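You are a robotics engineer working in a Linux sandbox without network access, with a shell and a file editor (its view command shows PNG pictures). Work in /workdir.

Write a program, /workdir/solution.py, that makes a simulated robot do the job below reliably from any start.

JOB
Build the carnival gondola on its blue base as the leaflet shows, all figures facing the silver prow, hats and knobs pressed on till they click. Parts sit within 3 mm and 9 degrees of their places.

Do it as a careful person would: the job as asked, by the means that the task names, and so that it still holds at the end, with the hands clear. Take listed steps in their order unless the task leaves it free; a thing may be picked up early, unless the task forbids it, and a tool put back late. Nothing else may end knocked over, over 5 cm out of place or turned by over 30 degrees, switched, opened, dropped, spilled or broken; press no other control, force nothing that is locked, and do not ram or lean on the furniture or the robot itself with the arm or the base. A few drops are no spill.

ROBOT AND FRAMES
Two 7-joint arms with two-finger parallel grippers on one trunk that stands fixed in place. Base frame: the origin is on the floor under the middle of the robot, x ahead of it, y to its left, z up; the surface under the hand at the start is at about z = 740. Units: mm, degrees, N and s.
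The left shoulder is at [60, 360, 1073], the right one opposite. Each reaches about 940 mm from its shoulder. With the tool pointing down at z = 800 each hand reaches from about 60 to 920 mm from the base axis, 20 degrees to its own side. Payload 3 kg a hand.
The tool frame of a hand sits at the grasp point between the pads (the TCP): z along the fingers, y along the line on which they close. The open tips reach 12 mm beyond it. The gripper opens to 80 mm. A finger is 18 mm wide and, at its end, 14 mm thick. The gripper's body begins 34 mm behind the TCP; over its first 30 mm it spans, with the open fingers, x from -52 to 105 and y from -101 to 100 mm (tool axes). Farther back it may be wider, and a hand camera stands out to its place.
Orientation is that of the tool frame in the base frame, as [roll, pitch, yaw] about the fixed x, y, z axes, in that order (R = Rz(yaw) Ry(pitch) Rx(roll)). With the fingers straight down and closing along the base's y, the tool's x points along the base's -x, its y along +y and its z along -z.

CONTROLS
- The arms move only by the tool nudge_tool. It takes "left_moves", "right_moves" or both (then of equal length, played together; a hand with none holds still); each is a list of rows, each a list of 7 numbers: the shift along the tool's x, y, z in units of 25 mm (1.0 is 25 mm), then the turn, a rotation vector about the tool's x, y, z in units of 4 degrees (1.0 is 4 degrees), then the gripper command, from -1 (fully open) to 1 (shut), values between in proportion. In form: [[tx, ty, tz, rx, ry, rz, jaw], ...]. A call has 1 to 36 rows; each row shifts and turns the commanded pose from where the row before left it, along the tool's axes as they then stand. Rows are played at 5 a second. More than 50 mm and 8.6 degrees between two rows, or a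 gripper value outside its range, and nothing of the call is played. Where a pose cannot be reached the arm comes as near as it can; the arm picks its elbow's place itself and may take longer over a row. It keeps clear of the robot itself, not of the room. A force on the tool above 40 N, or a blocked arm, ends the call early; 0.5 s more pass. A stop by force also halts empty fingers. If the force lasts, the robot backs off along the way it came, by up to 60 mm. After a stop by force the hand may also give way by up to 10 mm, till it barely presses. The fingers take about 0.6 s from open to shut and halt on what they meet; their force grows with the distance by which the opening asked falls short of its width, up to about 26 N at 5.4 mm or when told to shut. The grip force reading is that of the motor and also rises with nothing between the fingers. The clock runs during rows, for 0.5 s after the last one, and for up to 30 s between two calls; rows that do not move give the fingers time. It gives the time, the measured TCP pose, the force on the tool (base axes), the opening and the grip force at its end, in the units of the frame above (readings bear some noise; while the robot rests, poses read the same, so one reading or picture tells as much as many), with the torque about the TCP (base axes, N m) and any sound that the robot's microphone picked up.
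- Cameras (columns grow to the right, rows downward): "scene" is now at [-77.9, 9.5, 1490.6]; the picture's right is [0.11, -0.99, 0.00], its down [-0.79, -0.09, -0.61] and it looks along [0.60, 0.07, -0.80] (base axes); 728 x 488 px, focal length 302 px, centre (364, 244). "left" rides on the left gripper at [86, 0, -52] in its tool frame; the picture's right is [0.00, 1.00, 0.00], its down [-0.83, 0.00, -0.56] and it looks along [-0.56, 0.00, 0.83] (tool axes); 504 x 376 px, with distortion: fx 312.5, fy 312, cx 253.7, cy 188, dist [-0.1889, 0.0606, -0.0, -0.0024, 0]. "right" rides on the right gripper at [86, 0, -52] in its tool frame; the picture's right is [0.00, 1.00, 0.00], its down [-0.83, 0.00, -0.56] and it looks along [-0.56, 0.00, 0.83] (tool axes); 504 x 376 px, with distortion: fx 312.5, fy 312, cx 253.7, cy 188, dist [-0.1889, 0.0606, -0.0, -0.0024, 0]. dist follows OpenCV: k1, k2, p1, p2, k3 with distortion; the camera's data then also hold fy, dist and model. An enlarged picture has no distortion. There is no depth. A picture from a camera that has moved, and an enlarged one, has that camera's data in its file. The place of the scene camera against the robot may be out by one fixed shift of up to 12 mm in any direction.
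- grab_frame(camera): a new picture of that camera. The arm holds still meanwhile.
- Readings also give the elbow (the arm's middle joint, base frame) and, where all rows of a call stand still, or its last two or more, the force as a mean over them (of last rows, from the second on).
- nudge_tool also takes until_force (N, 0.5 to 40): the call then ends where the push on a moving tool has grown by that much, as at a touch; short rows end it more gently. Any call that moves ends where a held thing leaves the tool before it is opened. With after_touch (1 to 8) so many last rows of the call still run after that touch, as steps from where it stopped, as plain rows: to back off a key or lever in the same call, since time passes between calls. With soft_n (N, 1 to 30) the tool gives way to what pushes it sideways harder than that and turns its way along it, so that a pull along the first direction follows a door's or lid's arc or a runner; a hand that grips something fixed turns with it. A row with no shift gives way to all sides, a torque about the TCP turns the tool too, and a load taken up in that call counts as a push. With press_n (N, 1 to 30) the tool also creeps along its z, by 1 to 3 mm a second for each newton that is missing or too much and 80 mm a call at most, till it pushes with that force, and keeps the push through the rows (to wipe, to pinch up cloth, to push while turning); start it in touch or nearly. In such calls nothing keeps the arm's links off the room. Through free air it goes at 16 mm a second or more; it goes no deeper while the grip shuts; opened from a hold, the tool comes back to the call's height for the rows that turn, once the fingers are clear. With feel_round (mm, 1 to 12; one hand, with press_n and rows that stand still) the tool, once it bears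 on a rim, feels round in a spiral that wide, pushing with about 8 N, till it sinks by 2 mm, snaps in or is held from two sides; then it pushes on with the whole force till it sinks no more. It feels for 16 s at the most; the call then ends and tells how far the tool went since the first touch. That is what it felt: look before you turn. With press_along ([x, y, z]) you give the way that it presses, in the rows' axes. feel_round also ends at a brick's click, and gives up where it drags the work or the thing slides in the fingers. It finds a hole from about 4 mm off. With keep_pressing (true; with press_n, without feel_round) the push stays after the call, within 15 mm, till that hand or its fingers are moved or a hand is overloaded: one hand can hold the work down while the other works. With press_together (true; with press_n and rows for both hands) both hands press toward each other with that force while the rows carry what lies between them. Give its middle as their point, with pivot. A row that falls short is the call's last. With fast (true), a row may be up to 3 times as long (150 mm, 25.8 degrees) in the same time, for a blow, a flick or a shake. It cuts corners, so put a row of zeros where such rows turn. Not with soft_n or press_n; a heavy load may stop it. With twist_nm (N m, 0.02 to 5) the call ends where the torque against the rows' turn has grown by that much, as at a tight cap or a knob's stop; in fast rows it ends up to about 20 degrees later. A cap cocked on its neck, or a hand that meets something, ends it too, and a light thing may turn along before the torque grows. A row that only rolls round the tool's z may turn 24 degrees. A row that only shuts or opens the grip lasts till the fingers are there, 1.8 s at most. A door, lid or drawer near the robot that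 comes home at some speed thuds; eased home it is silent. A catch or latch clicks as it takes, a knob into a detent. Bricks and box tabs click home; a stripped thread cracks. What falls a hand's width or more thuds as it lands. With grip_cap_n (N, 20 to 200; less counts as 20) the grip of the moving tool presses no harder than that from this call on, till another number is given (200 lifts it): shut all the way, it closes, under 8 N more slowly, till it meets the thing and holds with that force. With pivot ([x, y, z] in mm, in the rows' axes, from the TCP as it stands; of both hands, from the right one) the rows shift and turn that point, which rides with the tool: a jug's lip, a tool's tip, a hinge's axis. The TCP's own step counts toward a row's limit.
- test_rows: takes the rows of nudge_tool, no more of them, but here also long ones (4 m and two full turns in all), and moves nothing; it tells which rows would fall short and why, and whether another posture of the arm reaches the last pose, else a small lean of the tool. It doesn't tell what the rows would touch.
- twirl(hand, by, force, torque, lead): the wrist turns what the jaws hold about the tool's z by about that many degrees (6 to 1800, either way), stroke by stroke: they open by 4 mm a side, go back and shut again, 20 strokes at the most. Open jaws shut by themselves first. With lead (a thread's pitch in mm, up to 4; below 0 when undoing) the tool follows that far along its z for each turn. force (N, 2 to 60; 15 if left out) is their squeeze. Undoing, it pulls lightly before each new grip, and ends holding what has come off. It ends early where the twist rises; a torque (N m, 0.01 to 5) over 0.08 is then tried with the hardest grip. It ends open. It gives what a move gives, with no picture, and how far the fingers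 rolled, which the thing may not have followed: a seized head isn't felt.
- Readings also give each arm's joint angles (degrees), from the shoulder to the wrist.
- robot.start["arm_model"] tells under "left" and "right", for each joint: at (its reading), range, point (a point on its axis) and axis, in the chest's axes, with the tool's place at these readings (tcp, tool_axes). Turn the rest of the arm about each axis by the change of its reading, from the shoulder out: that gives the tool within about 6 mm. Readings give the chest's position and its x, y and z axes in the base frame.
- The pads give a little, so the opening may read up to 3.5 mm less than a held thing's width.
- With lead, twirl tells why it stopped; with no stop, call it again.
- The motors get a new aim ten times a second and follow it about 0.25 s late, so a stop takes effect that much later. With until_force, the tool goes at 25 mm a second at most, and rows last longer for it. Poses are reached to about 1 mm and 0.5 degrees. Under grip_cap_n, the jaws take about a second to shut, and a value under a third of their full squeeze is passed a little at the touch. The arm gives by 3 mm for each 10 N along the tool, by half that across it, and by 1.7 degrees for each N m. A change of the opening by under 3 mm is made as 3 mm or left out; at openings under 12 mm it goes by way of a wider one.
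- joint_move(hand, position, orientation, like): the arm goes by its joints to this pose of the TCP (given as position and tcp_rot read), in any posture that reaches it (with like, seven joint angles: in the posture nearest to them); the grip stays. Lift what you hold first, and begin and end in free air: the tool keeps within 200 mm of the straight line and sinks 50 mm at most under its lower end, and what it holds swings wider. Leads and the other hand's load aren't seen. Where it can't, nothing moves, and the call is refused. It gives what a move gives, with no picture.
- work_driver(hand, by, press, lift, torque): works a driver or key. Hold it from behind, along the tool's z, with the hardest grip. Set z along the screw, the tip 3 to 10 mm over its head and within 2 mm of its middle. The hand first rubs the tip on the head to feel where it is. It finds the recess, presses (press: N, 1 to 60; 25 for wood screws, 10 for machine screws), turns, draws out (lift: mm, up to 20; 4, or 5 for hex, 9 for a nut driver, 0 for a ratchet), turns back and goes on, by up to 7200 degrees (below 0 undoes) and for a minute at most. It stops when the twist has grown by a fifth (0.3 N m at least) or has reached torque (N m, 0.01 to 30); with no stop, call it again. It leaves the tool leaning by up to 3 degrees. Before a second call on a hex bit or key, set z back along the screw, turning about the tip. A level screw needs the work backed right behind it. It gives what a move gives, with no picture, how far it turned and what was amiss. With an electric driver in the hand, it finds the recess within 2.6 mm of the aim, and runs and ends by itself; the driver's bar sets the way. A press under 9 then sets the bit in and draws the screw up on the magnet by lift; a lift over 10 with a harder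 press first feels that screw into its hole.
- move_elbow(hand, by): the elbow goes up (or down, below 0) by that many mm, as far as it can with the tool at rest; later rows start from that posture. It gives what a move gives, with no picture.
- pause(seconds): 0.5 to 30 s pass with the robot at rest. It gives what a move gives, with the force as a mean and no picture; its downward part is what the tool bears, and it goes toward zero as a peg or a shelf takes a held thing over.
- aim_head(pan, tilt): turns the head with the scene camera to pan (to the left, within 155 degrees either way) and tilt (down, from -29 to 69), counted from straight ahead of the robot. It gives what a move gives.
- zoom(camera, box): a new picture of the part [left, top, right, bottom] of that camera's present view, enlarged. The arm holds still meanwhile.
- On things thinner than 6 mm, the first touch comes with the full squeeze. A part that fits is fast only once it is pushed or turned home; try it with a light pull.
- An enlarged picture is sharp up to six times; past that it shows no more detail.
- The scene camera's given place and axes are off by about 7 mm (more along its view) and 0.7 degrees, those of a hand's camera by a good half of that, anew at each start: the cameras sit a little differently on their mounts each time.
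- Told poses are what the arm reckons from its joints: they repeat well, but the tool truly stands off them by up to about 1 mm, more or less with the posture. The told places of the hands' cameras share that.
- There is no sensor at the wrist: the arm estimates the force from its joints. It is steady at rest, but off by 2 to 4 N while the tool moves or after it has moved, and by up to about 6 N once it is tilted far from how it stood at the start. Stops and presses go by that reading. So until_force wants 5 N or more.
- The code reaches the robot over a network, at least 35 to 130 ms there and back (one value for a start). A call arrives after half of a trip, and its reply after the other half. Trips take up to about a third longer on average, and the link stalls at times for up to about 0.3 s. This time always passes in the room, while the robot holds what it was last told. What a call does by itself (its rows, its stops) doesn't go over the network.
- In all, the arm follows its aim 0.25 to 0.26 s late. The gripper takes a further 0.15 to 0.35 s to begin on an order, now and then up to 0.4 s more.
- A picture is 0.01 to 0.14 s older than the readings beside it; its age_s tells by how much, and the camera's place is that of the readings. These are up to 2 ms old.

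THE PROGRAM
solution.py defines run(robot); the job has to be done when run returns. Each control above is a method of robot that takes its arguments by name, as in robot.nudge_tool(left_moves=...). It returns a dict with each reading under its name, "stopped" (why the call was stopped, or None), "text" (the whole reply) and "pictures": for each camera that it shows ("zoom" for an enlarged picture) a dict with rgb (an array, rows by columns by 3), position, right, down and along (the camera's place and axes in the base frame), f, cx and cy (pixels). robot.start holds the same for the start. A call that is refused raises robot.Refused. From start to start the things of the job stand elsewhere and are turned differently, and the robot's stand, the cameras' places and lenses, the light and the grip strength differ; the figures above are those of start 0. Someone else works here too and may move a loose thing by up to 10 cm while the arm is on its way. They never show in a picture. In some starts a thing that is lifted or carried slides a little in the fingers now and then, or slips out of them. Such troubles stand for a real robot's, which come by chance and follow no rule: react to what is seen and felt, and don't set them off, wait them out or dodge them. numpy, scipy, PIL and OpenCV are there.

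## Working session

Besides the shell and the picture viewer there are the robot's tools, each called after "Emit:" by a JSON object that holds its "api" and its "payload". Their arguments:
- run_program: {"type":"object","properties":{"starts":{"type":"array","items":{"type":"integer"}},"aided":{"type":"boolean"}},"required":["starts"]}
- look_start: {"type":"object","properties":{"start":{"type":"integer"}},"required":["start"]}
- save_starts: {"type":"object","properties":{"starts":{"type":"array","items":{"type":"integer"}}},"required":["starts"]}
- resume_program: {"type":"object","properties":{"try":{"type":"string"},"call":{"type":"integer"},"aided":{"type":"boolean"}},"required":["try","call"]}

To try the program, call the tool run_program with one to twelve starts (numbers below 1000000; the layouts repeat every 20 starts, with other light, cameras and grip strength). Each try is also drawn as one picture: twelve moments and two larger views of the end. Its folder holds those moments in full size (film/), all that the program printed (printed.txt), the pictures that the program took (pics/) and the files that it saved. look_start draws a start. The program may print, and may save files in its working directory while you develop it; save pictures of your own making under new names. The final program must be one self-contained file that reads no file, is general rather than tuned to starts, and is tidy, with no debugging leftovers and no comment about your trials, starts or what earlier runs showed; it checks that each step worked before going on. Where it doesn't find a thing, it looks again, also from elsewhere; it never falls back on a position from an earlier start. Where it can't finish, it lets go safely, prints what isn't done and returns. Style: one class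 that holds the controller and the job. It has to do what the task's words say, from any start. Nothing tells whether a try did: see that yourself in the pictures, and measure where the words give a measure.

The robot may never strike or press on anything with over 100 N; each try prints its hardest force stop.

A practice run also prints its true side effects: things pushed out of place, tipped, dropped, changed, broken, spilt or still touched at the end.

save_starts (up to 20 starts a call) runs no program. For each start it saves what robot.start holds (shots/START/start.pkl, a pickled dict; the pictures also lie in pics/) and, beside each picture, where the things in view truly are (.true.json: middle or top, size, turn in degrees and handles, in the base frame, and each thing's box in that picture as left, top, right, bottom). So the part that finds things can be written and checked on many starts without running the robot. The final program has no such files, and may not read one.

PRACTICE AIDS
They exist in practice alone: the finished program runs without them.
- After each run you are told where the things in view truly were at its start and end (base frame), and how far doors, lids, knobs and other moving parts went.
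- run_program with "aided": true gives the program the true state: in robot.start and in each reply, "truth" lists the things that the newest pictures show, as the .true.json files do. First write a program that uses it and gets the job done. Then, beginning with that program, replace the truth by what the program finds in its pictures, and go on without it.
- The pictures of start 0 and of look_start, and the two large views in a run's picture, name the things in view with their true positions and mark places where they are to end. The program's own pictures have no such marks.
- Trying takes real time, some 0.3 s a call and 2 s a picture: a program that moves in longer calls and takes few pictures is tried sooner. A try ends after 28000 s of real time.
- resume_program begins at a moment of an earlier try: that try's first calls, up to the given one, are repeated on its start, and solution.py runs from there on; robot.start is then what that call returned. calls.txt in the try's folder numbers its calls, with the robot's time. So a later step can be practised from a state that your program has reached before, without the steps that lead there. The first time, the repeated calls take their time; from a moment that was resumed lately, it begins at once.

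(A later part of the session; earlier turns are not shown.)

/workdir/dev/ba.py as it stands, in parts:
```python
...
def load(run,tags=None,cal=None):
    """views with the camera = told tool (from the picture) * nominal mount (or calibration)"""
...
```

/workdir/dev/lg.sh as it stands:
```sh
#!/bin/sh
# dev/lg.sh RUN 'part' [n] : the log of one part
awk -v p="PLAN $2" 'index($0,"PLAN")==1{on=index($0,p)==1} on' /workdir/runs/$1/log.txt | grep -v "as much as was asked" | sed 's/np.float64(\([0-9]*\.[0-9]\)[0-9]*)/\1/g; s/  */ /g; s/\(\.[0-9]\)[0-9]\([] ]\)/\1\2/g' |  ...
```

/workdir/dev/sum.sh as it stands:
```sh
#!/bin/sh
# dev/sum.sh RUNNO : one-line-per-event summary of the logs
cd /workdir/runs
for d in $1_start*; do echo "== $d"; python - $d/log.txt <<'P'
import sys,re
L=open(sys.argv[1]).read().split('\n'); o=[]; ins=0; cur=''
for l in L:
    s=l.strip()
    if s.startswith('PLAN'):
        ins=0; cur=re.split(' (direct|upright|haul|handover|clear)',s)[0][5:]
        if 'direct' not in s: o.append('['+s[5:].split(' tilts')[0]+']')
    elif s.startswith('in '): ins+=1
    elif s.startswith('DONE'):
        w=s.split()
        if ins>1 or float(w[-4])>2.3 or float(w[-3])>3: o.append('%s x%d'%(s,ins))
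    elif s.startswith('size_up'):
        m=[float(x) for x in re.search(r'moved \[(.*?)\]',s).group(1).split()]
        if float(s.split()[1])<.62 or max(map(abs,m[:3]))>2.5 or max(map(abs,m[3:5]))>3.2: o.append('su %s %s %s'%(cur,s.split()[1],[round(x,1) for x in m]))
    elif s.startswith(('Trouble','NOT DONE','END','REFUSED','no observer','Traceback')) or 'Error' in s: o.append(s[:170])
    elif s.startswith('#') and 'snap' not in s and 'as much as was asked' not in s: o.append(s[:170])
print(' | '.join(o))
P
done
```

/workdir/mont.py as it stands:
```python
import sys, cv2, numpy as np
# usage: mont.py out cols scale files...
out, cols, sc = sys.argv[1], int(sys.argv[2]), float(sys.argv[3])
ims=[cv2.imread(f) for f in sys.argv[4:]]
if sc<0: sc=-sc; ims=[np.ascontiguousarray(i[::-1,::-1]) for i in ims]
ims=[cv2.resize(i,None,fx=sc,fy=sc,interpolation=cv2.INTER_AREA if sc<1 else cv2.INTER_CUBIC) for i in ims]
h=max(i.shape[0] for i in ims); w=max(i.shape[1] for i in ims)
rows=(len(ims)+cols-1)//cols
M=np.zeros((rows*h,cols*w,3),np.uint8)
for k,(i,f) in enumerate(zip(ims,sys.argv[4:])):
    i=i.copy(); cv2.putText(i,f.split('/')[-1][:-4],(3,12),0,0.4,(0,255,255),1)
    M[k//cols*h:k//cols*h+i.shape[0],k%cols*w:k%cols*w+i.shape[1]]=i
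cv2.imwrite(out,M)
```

```bash
cd /workdir; dev/sum.sh 017
```

```text
== 017_start40
su comb 0.09 [-3.6, 2.7, 4.6, 2.5, 6.3, 0.2] | NOT DONE comb 3.52 6.8 t 420.3 | # 244 joint_move ['heard: thud'] | [comb handover right 4.54 75 75] | Trouble: the comb is not where it was | Trouble: there is no way to grip the comb | Trouble: there is no way to grip the comb | [comb handover left 5.55 60 60] | su comb 0.69 [4.8, -0.2, -0.9, 0.1, -8.0, 2.8] | # 414 joint_move ['heard: thud', 'stopped (right hand): the held thing left the tool; the commanded pose is now the measured one'] | Trouble: the lantern slipped out of the fingers | [lantern haul right 4.9 56 68] | DONE lantern 0.07 1.2 t 937.2 x2 | su oar 0.58 [-1.7, 1.1, 0.9, 0.5, 2.2, -0.3] | NOT DONE oar 4.67 2.4 t 1245.6 | [second knob haul right 4.15 39 39] | END not done: [] t 1521.2 cpu 351
== 017_start43
[seat haul left 2.51 57 64] | [seat upright left 4.73 53 53] | REFUSED 265 joint_move it found no way there; nothing moved | # 266 nudge_tool ['left hand out of reach, approached as far as the arm can: row 4 (row 4: the arm would meet the other arm; short by 8.0 mm and 4.0 degrees)'] | Trouble: the arm fell short | REFUSED 267 joint_move it found no way there; nothing moved | Trouble: the arm fell short | [seat upright right 4.63 53 53] | # 463 nudge_tool ['stopped in row 6 (right hand): the held thing left the tool; the commanded pose is now the measured one'] | Trouble: the gentleman slipped out of the fingers | [gentleman haul right 2.78 71 71] | # 519 joint_move ['stopped (left hand): the held thing left the tool; the commanded pose is now the measured one'] | Trouble: the gentleman slipped out of the fingers | [gentleman haul left 2.52 38 38] | [gentleman upright right 3.95 37 37] | # 785 nudge_tool ['stopped in row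 6 (left hand): the held thing left the tool; the commanded pose is now the measured one'] | Trouble: the blue pole slipped out of the fingers | su blue pole 0.68 [0.5, 0.6, -5.2, 0.7, -0.3, 4.0] | Trouble: the blue pole does not go in | [second knob haul right 4.24 43 37] | # 972 nudge_tool ['stopped in row 2 (right hand): the held thing left the tool; the commanded pose is now the measured one'] | Trouble: the second knob slipped out of the fingers | [second knob haul right 2.28 34 34] | # 1027 nudge_tool ['stopped in row 4 (left hand): the held thing left the tool; the commanded pose is now the measured one'] | Trouble: the second knob slipped out of the fingers | END not done: [] t 1678.9 cpu 238
== 017_start44
su seat 0.97 [-3.9, 0.3, -1.6, -0.8, 6.9, -0.1] | DONE oar 2.04 3.7 t 834.5 x1 | [first knob haul right 3.67 30 37] | [second knob haul right 2.04 34 34] | END not done: [] t 1145.3 cpu 215
== 017_start46
su seat 0.82 [3.5, 0.7, 3.8, 0.5, -13.4, -0.3] | NOT DONE seat 3.28 13.9 t 393.0 | # 689 nudge_tool ['heard: thud'] | su second knob 0.06 [-2.0, -0.9, -13.2, 12.3, -9.1, 0.2] | Trouble: the second knob does not sit in the fingers as it should | Trouble: no clear way | Trouble: no clear way | Trouble: no clear way | Trouble: no clear way | Trouble: no clear way | Trouble: no clear way | Trouble: no clear way | END not done: ['second knob'] t 1070.5 cpu 191
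== 017_start48
[first knob haul right 4.7 45 39] | DONE first knob 1.22 4.6 t 1024.8 x1 | [second knob haul right 3.42 38 38] | END not done: [] t 1137.1 cpu 162
== 017_start49
[lady upright left 3.84 37 37] | [second knob haul right 3.87 27 34] | Trouble: the fingers missed the second knob | [second knob haul right 3.14 30 37] | END not done: [] t 1193.4 cpu 182
== 017_start50
[first knob haul right 3.23 37 37] | [second knob haul right 2.63 34 34] | END not done: [] t 1038.0 cpu 141
== 017_start52
su comb 0.10 [-2.1, 1.9, 5.3, 2.5, 6.6, 1.6] | NOT DONE comb 4.89 6.9 t 308.5 | Trouble: the comb is not where it was | REFUSED 379 joint_move it found no way there; nothing moved | # 380 nudge_tool ['left hand out of reach, approached as far as the arm can: row 6 (row 6: the arm would meet the other arm; short by 5.0 mm and 3.0 degrees)'] | Trouble: the arm fell short | REFUSED 387 joint_move it found no way there; nothing moved | # 388 nudge_tool ['left hand out of reach, approached as far as the arm can: row 17 (row 17: the arm would meet the other arm; short by 9.0 mm and 6.0 degrees)'] | Trouble: the arm fell short | REFUSED 395 joint_move it found no way there; nothing moved | # 396 nudge_tool ['left hand out of reach, approached as far as the arm can: row 17 (row 17: the arm would meet the other arm; short by 9.0 mm and 6.0 degrees)'] | Trouble: the arm fell short | REFUSED 403 joint_move it found no way there; nothing moved | # 404 nudge_tool ['left hand out of reach, approached as far as the arm can: row 17 (row 17: the arm would meet the other arm; short by 9.0 mm and 6.0 degrees)'] | Trouble: the arm fell short | REFUSED 411 joint_move it found no way there; nothing moved | # 412 nudge_tool ['left hand out of reach, approached as far as the arm can: row 17 (row 17: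 the arm would meet the other arm; short by 9.0 mm and 6.0 degrees)'] | Trouble: the arm fell short | su gentleman 0.73 [-1.5, -0.5, -0.7, -0.9, 3.2, 0.1] | [second knob haul right 3.71 31 38] | su second knob 0.80 [2.3, -4.8, 1.2, 2.2, 1.8, -1.3] | NOT DONE second knob 3.48 0.5 t 1483.2 | su second knob 0.17 [-6.7, 10.1, 12.8, 26.8, 26.0, 3.6] | Trouble: the second knob does not sit in the fingers as it should | # 894 nudge_tool ['stopped in row 8 (left hand): the force on the tool passed its limit at 44 N (the readings are from after the stop); the commanded pose is now the meas | Trouble: stopped in row 8 (left hand): the force on the tool passed its limit at 44 N (the readings are from after the stop); the commanded pose is now the measured one | Trouble: the arm fell short | # 898 nudge_tool ['stopped in row 3 (left hand): the force on the tool passed its limit at 52 N (the readings are from after the stop); the commanded pose is now the meas | Trouble: stopped in row 3 (left hand): the force on the tool passed its limit at 52 N (the readings are from after the stop); the commanded pose is now the measured one | # 899 joint_move ['stopped (left hand): the force on the tool passed its limit at 58 N (the readings are from after the stop); the commanded pose is now the measured one' | Trouble: stopped (left hand): the force on the tool passed its limit at 58 N (the readings are from after the stop); the commanded pose is now the measured one | # 900 joint_move ['stopped (left hand): the force on the tool passed its limit at 44 N (the readings are from after the stop); the commanded pose is now the measured one' | Trouble: stopped (left hand): the force on the tool passed its limit at 44 N (the readings are from after the stop); the commanded pose is now the measured one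 | END not done: ['comb', 'second knob'] t 1571.6 cpu 448
== 017_start54
END not done: [] t 972.7 cpu 123
== 017_start55
su comb 0.09 [-10.2, -5.3, 10.4, 2.8, 22.8, 16.1] | NOT DONE comb 6.60 27.9 t 382.1 | [comb haul left 3.2 52 52] | Trouble: the comb is not where it was | REFUSED 530 joint_move it found no way there; nothing moved | # 531 nudge_tool ['left hand out of reach, approached as far as the arm can: row 12 (row 12: the arm would meet the other arm; short by 9.0 mm and 5.0 degrees)'] | Trouble: the arm fell short | REFUSED 538 joint_move it found no way there; nothing moved | # 539 nudge_tool ['left hand out of reach, approached as far as the arm can: row 17 (row 17: the arm would meet the other arm; short by 4.0 mm and 3.0 degrees)'] | Trouble: the arm fell short | # 540 nudge_tool ['left hand out of reach, approached as far as the arm can: row 2 (row 2: the arm would meet the other arm; short by 6.0 mm and 0.0 degrees)'] | REFUSED 548 joint_move it found no way there; nothing moved | # 549 nudge_tool ['left hand out of reach, approached as far as the arm can: row 17 (row 17: the arm would meet the other arm; short by 4.0 mm and 3.0 degrees)'] | Trouble: the arm fell short | # 550 nudge_tool ['left hand out of reach, approached as far as the arm can: row 2 (row 2: the arm would meet the other arm; short by 6.0 mm and 0.0 degrees)'] | REFUSED 558 joint_move it found no way there; nothing moved | # 559 nudge_tool ['left hand out of reach, approached as far as the arm can: row 17 (row 17: the arm would meet the other arm; short by 4.0 mm and 3.0 degrees)'] | Trouble: the arm fell short | # 560 nudge_tool ['left hand out of reach, approached as far as the arm can: row 2 (row 2: the arm would meet the other arm; short by 6.0 mm and 0.0 degrees)'] | REFUSED 568 joint_move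 it found no way there; nothing moved | # 569 nudge_tool ['left hand out of reach, approached as far as the arm can: row 17 (row 17: the arm would meet the other arm; short by 4.0 mm and 3.0 degrees)'] | Trouble: the arm fell short | # 571 nudge_tool ['left hand out of reach, approached as far as the arm can: row 2 (row 2: the arm would meet the other arm; short by 8.0 mm and 0.0 degrees)'] | END not done: ['comb'] t 1967.2 cpu 734
```

```bash
cd /workdir; python mont.py /tmp/m.png 1 0.7 $(ls runs/017_start40/show/*comb* | sed -n 3,4p) $(ls runs/017_start52/show/*comb* | sed -n 4p) $(ls runs/017_start55/show/*comb* | sed -n 4p); for s in 40 52 55; do dev/lg.sh 017_start$s comb 7 | cut -c1-130; done
```

```text
PLAN comb direct right 0.0 24 24 tilts [2, 0] call 203
 pregrasp 1.0 [ 0.6 -0.2 0.3]
 grip 3.9 4 [ 0.1 0.5 -0.4 0.1 -0.0 0.0]
 size_up 0.9 [0.7 0.8 0.6 0.8 0.5 0.6 0.7 0.8] moved [ 0.1 -0.7 1.2 -0.1 0.4 0.1] drift [-0.3 -1.0 0.9] rel [-0.3 -1.3 35.0 0.0 0.
 size_up 0.9 [0.8 0.8 0.6 0.7 0.3 0.7 0.8 0.8] moved [-0.0 0.2 0.0 0.0 -0.0 -0.2] drift [ 0.2 -0.8 1.0] rel [ 0.1 -0.2 21.4 0.2 0.
 in 0.5 [-0.1 -0.2 -0.5 0.0 -0.0 0.0] [0.7, 0.0, 1.6]
 size_up 0.0 [0.1 0.3 0.0 0.1 0.4 0.7 0.7 0.8] moved [-3.6 2.6 4.6 2.4 6.2 0.1] drift [ 0.4 -0.8 1.2] rel [-4.6 1.2 4.6 2.5 6.3 -0
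PLAN comb direct right 0.0 24 24 tilts [2, 1] call 191
 pregrasp 1.0 [ 0.0 -0.1 0.2]
 grip 3.9 4 [-0.8 -0.2 0.4 -0.1 0.0 0.1 ]
 size_up 0.9 [0.7 0.8 0.6 0.7 0.5 0.6 0.7 0.7] moved [-0.1 -0.1 0.0 -0.3 -0.0 0.0] drift [-1.2 -0.3 -0.4] rel [-0.9 0.8 33.7 -0.3 
 size_up 1.0 [0.7 0.8 0.7 0.7 0.5 0.6 0.7 0.7] moved [-0.0 0.0 0.1 -0. 0.0 -0.2] drift [-1.0 -0.5 -0.3] rel [-0.4 0.4 21.6 0.1 0.2
 in -0.3 [ 0.6 -0.7 0.3 0.1 -0.2 -0.0] [-2.3, -4.9, 6.8]
 size_up 0.1 [0.1 0.3 0.1 0.1 0.4 0.7 0.6 0.7] moved [-2.1 1.9 5.3 2.4 6.5 1.5] drift [-1.5 -0.8 -1.0] rel [-2.6 0.7 5.8 2.5 6.3 1
PLAN comb direct right 0.0 24 24 tilts [2, 0] call 203
 pregrasp 1.0 [ 0.0 -0.0 0.1]
 grip 3.6 4 [-0.0 0.3 -0.0 -0.1 -0.1 -0.1 ]
 size_up 0.9 [0.7 0.8 0.6 0.7 0.5 0.6 0.7 0.7] moved [0.1 0.3 0.6 0.9 0.1 0.1] drift [-0.8 -0.3 0.6] rel [-0.2 0.7 33.9 0.8 0.1 0.
 size_up 1.0 [0.7 0.8 0.6 0.7 0.5 0.7 0.7 0.7] moved [ 0. 0.0 0.2 -0.0 0.0 -0.0] drift [-0.9 -0.1 0.7] rel [-0.2 -0.1 20.8 0.0 0.1
 in 0.0 [-0.0 0.1 0.0 0.2 -0.2 -0.0] [1.0, 0.8, 9.5]
 size_up 0.0 [0.1 0.1 0.0 0.0 0.5 0.5 0.5 0.6] moved [-10.2 -5.3 10.4 2.8 22.8 16.1] drift [-0.4 0.1 0.4] rel [-10.0 -5.5 10.7 2.8
```

View /tmp/m.png

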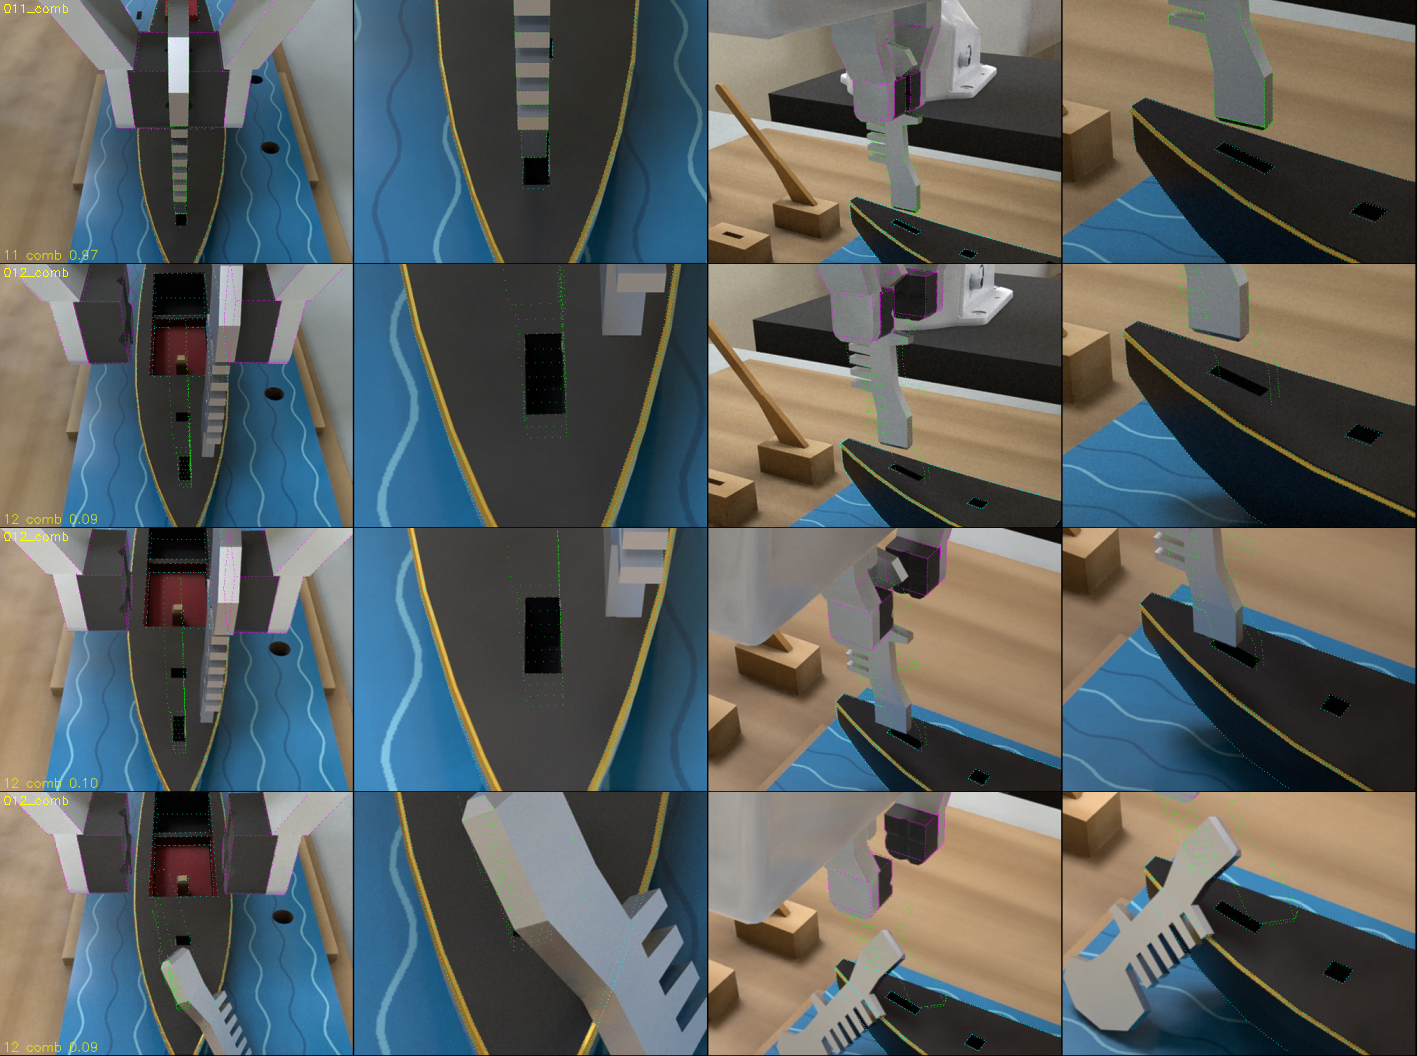

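```bash
cd /workdir && cat > dev/cl.py <<'E'
"""python dev/cl.py RUN hand first last : calls of a run"""
import pickle,sys,numpy as np
run,h,a,b=sys.argv[1:5]; f=open('/workdir/runs/%s/rec.pkl'%run,'rb')
for i in range(int(b)+1):
    n,k,o=pickle.load(f)
    if i>=int(a) and n!='zoom':
        w=k.get('hand') or ','.join('%s%d'%(x[0],len(v)) for x,v in k.items() if 'moves' in x)
        print(i,n[:5],w,*([o] if isinstance(o,str) else [o[h+'_position'],o[h+'_wrist_force'],o[h+'_width'],o[h+'_gripper_force'],*([np.round(o[h+'_joint angles']).astype(int)] if len(sys.argv)>5 else [])]))
E
python dev/cl.py 017_start40 right 228 238; python mont.py /tmp/m.png 2 0.9 $(ls runs/017_start46/show/*second* | sed -n 2,4p) $(ls runs/017_start52/show/*second* | sed -n 3,7p); dev/lg.sh 017_start46 'second knob' 9;  dev/lg.sh 017_start52 'second knob d' 19
```

```text
229 nudge r7 [525.1, -96.8, 868.2] [0.7, -0.5, 0.9] 3.9 39.8
230 pause  [525.1, -96.8, 868.4] [0.7, -0.5, 0.8] 3.9 40.1
235 nudge r25 [525.7, -96.3, 847.3] [0.7, 0.0, 1.6] 3.9 39.6
236 nudge r2 [525.5, -96.7, 847.4] [-0.4, 1.6, 2.6] 23.8 0.0
237 nudge r7 [525.5, -97.2, 874.9] [0.8, -1.0, -0.3] 23.8 0.1
238 pause  [525.4, -97.2, 874.6] [0.8, -0.9, -0.2] 23.8 0.1
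PLAN second knob direct right 3.2 34 34 tilts [37, 52] call 658
 pregrasp 1.1 [-1.0 -1.2 0.9]
 grip 13.4 14 [ 0.6 0.0 -0.2 0.2 -0.0 -0.1]
 size_up 0.9 [0.7 0.7 0.7 0.6] moved [-0.7 -0.6 0.0 -0.3 -0.0 0.3] drift [-0.3 -1.3 -0.4] rel [-0.4 0.0 26.1 -0.5 -0.9 -0. ] par [-0.1 0.0 -0.5 0.6 0.
 size_up 0.9 [0.7 0.8 0.7 0.7] moved [ 0.2 0.2 0.2 0.3 0.1 -0.7] drift [-0.1 -0.9 -0.3] rel [ 0.6 0.5 12.1 -0.0 0.5 0. ] par [-0.2 0.0 -0.5 0.8 0.0 -1
 in 1.3 [-0.5 -0.9 -1.3 0.2 -0.0 0.1] [1.2, -0.6, 1.2]
 press 12 False [589.2 -66.2 866. ] [1.2, -1.0, 11.7]
 # 689 nudge_tool ['heard: thud']
 press 20 False [589.4 -66. 854.4] [0.1, -2.5, 12.2]
PLAN second knob direct right 3.1 34 34 tilts [45, 44] call 814
 pregrasp 1.1 [-0.3 -0.4 1.6]
 grip 13.4 14 [ 0.1 -0.0 -0.4 0.2 0.0 -0.0]
 size_up 0.9 [0.6 0.8 0.6 0.6] moved [-0.0 -0.3 -0.0 -0.7 0.0 -0.9] drift [-0.1 0.0 0.4 ] rel [-0. -0.3 25.8 -0.8 -0.5 0. ] par [-0.0 -0.1 -0.1 -0.1 -
 size_up 0.9 [0.7 0.7 0.7 0.7] moved [-0.2 0.0 0.3 0.3 0.2 -1.2] drift [-0.2 0.1 0.1] rel [-0.2 -0.1 12.6 -0.2 0.4 0. ] par [ 0.2 0.0 -0.2 -0.3 -0.5 -
 in 1.1 [-0.1 -0.7 -1.3 0.4 -0.1 -0.0] [-1.2, -2.2, 8.4]
 press 12 False [583.8 -67.7 867.6] [-1.1, -3.2, 11.8]
 # 843 nudge_tool ['heard: snap']
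 press 20 True [583.6 -67.8 859.3] [-0.9, -2.8, 13.7]
 size_up 0.8 [0.3 0.8 0.2 0.2 ] moved [ 2.3 -4.7 1.2 2.1 1.8 -1.3] drift [-0.0 0.0 0.3] rel [ 0.8 -3.2 1.0 -0.3 -0.4 0. ] par [-1.3 1.4 0.1 -2.8 -2.8 
 NOT DONE second knob 3.4 0.5 t 1483.2
 inspect second knob 2 1.1 [ 574.6 -58.9 859.3 3.9 -2.3 -131.7]
PLAN second knob direct left 0.0 34 34 tilts [4, 1] call 855
 pregrasp 1.0 [-0.7 0.3 0.4]
 grip 13.2 14 [ 0.3 -0.4 0.6 -0.0 -0.0 -0.1]
 size_up 0.9 [0.6 0.7 0.3 0.2] moved [ 0.1 0.7 -0.7 -0.2 0.0 -0.4 ] drift [ 0.5 0.2 -0.1] rel [ 0.4 -0.1 24.8 0.6 0.7 0. ] par [-0.3 0.0 0.0 0.8 -0.7 
 size_up 0.9 [0.7 0.7 0.3 0.3] moved [-0.0 -0.0 0.1 0.1 -0.1 0.5] drift [-0.0 -0.5 0.0] rel [-0.4 0.3 13.8 0.3 -0.9 -0. ] par [ 0.0 0.1 -1.2 0.2 -0.9 
 in 0.8 [-0.8 0.5 -0.8 -0.1 0.1 0.2] [-1.0, -0.1, 7.1]
 press 12 False [581. -59.7 866.6] [-0.8, -0.2, 12.0]
```

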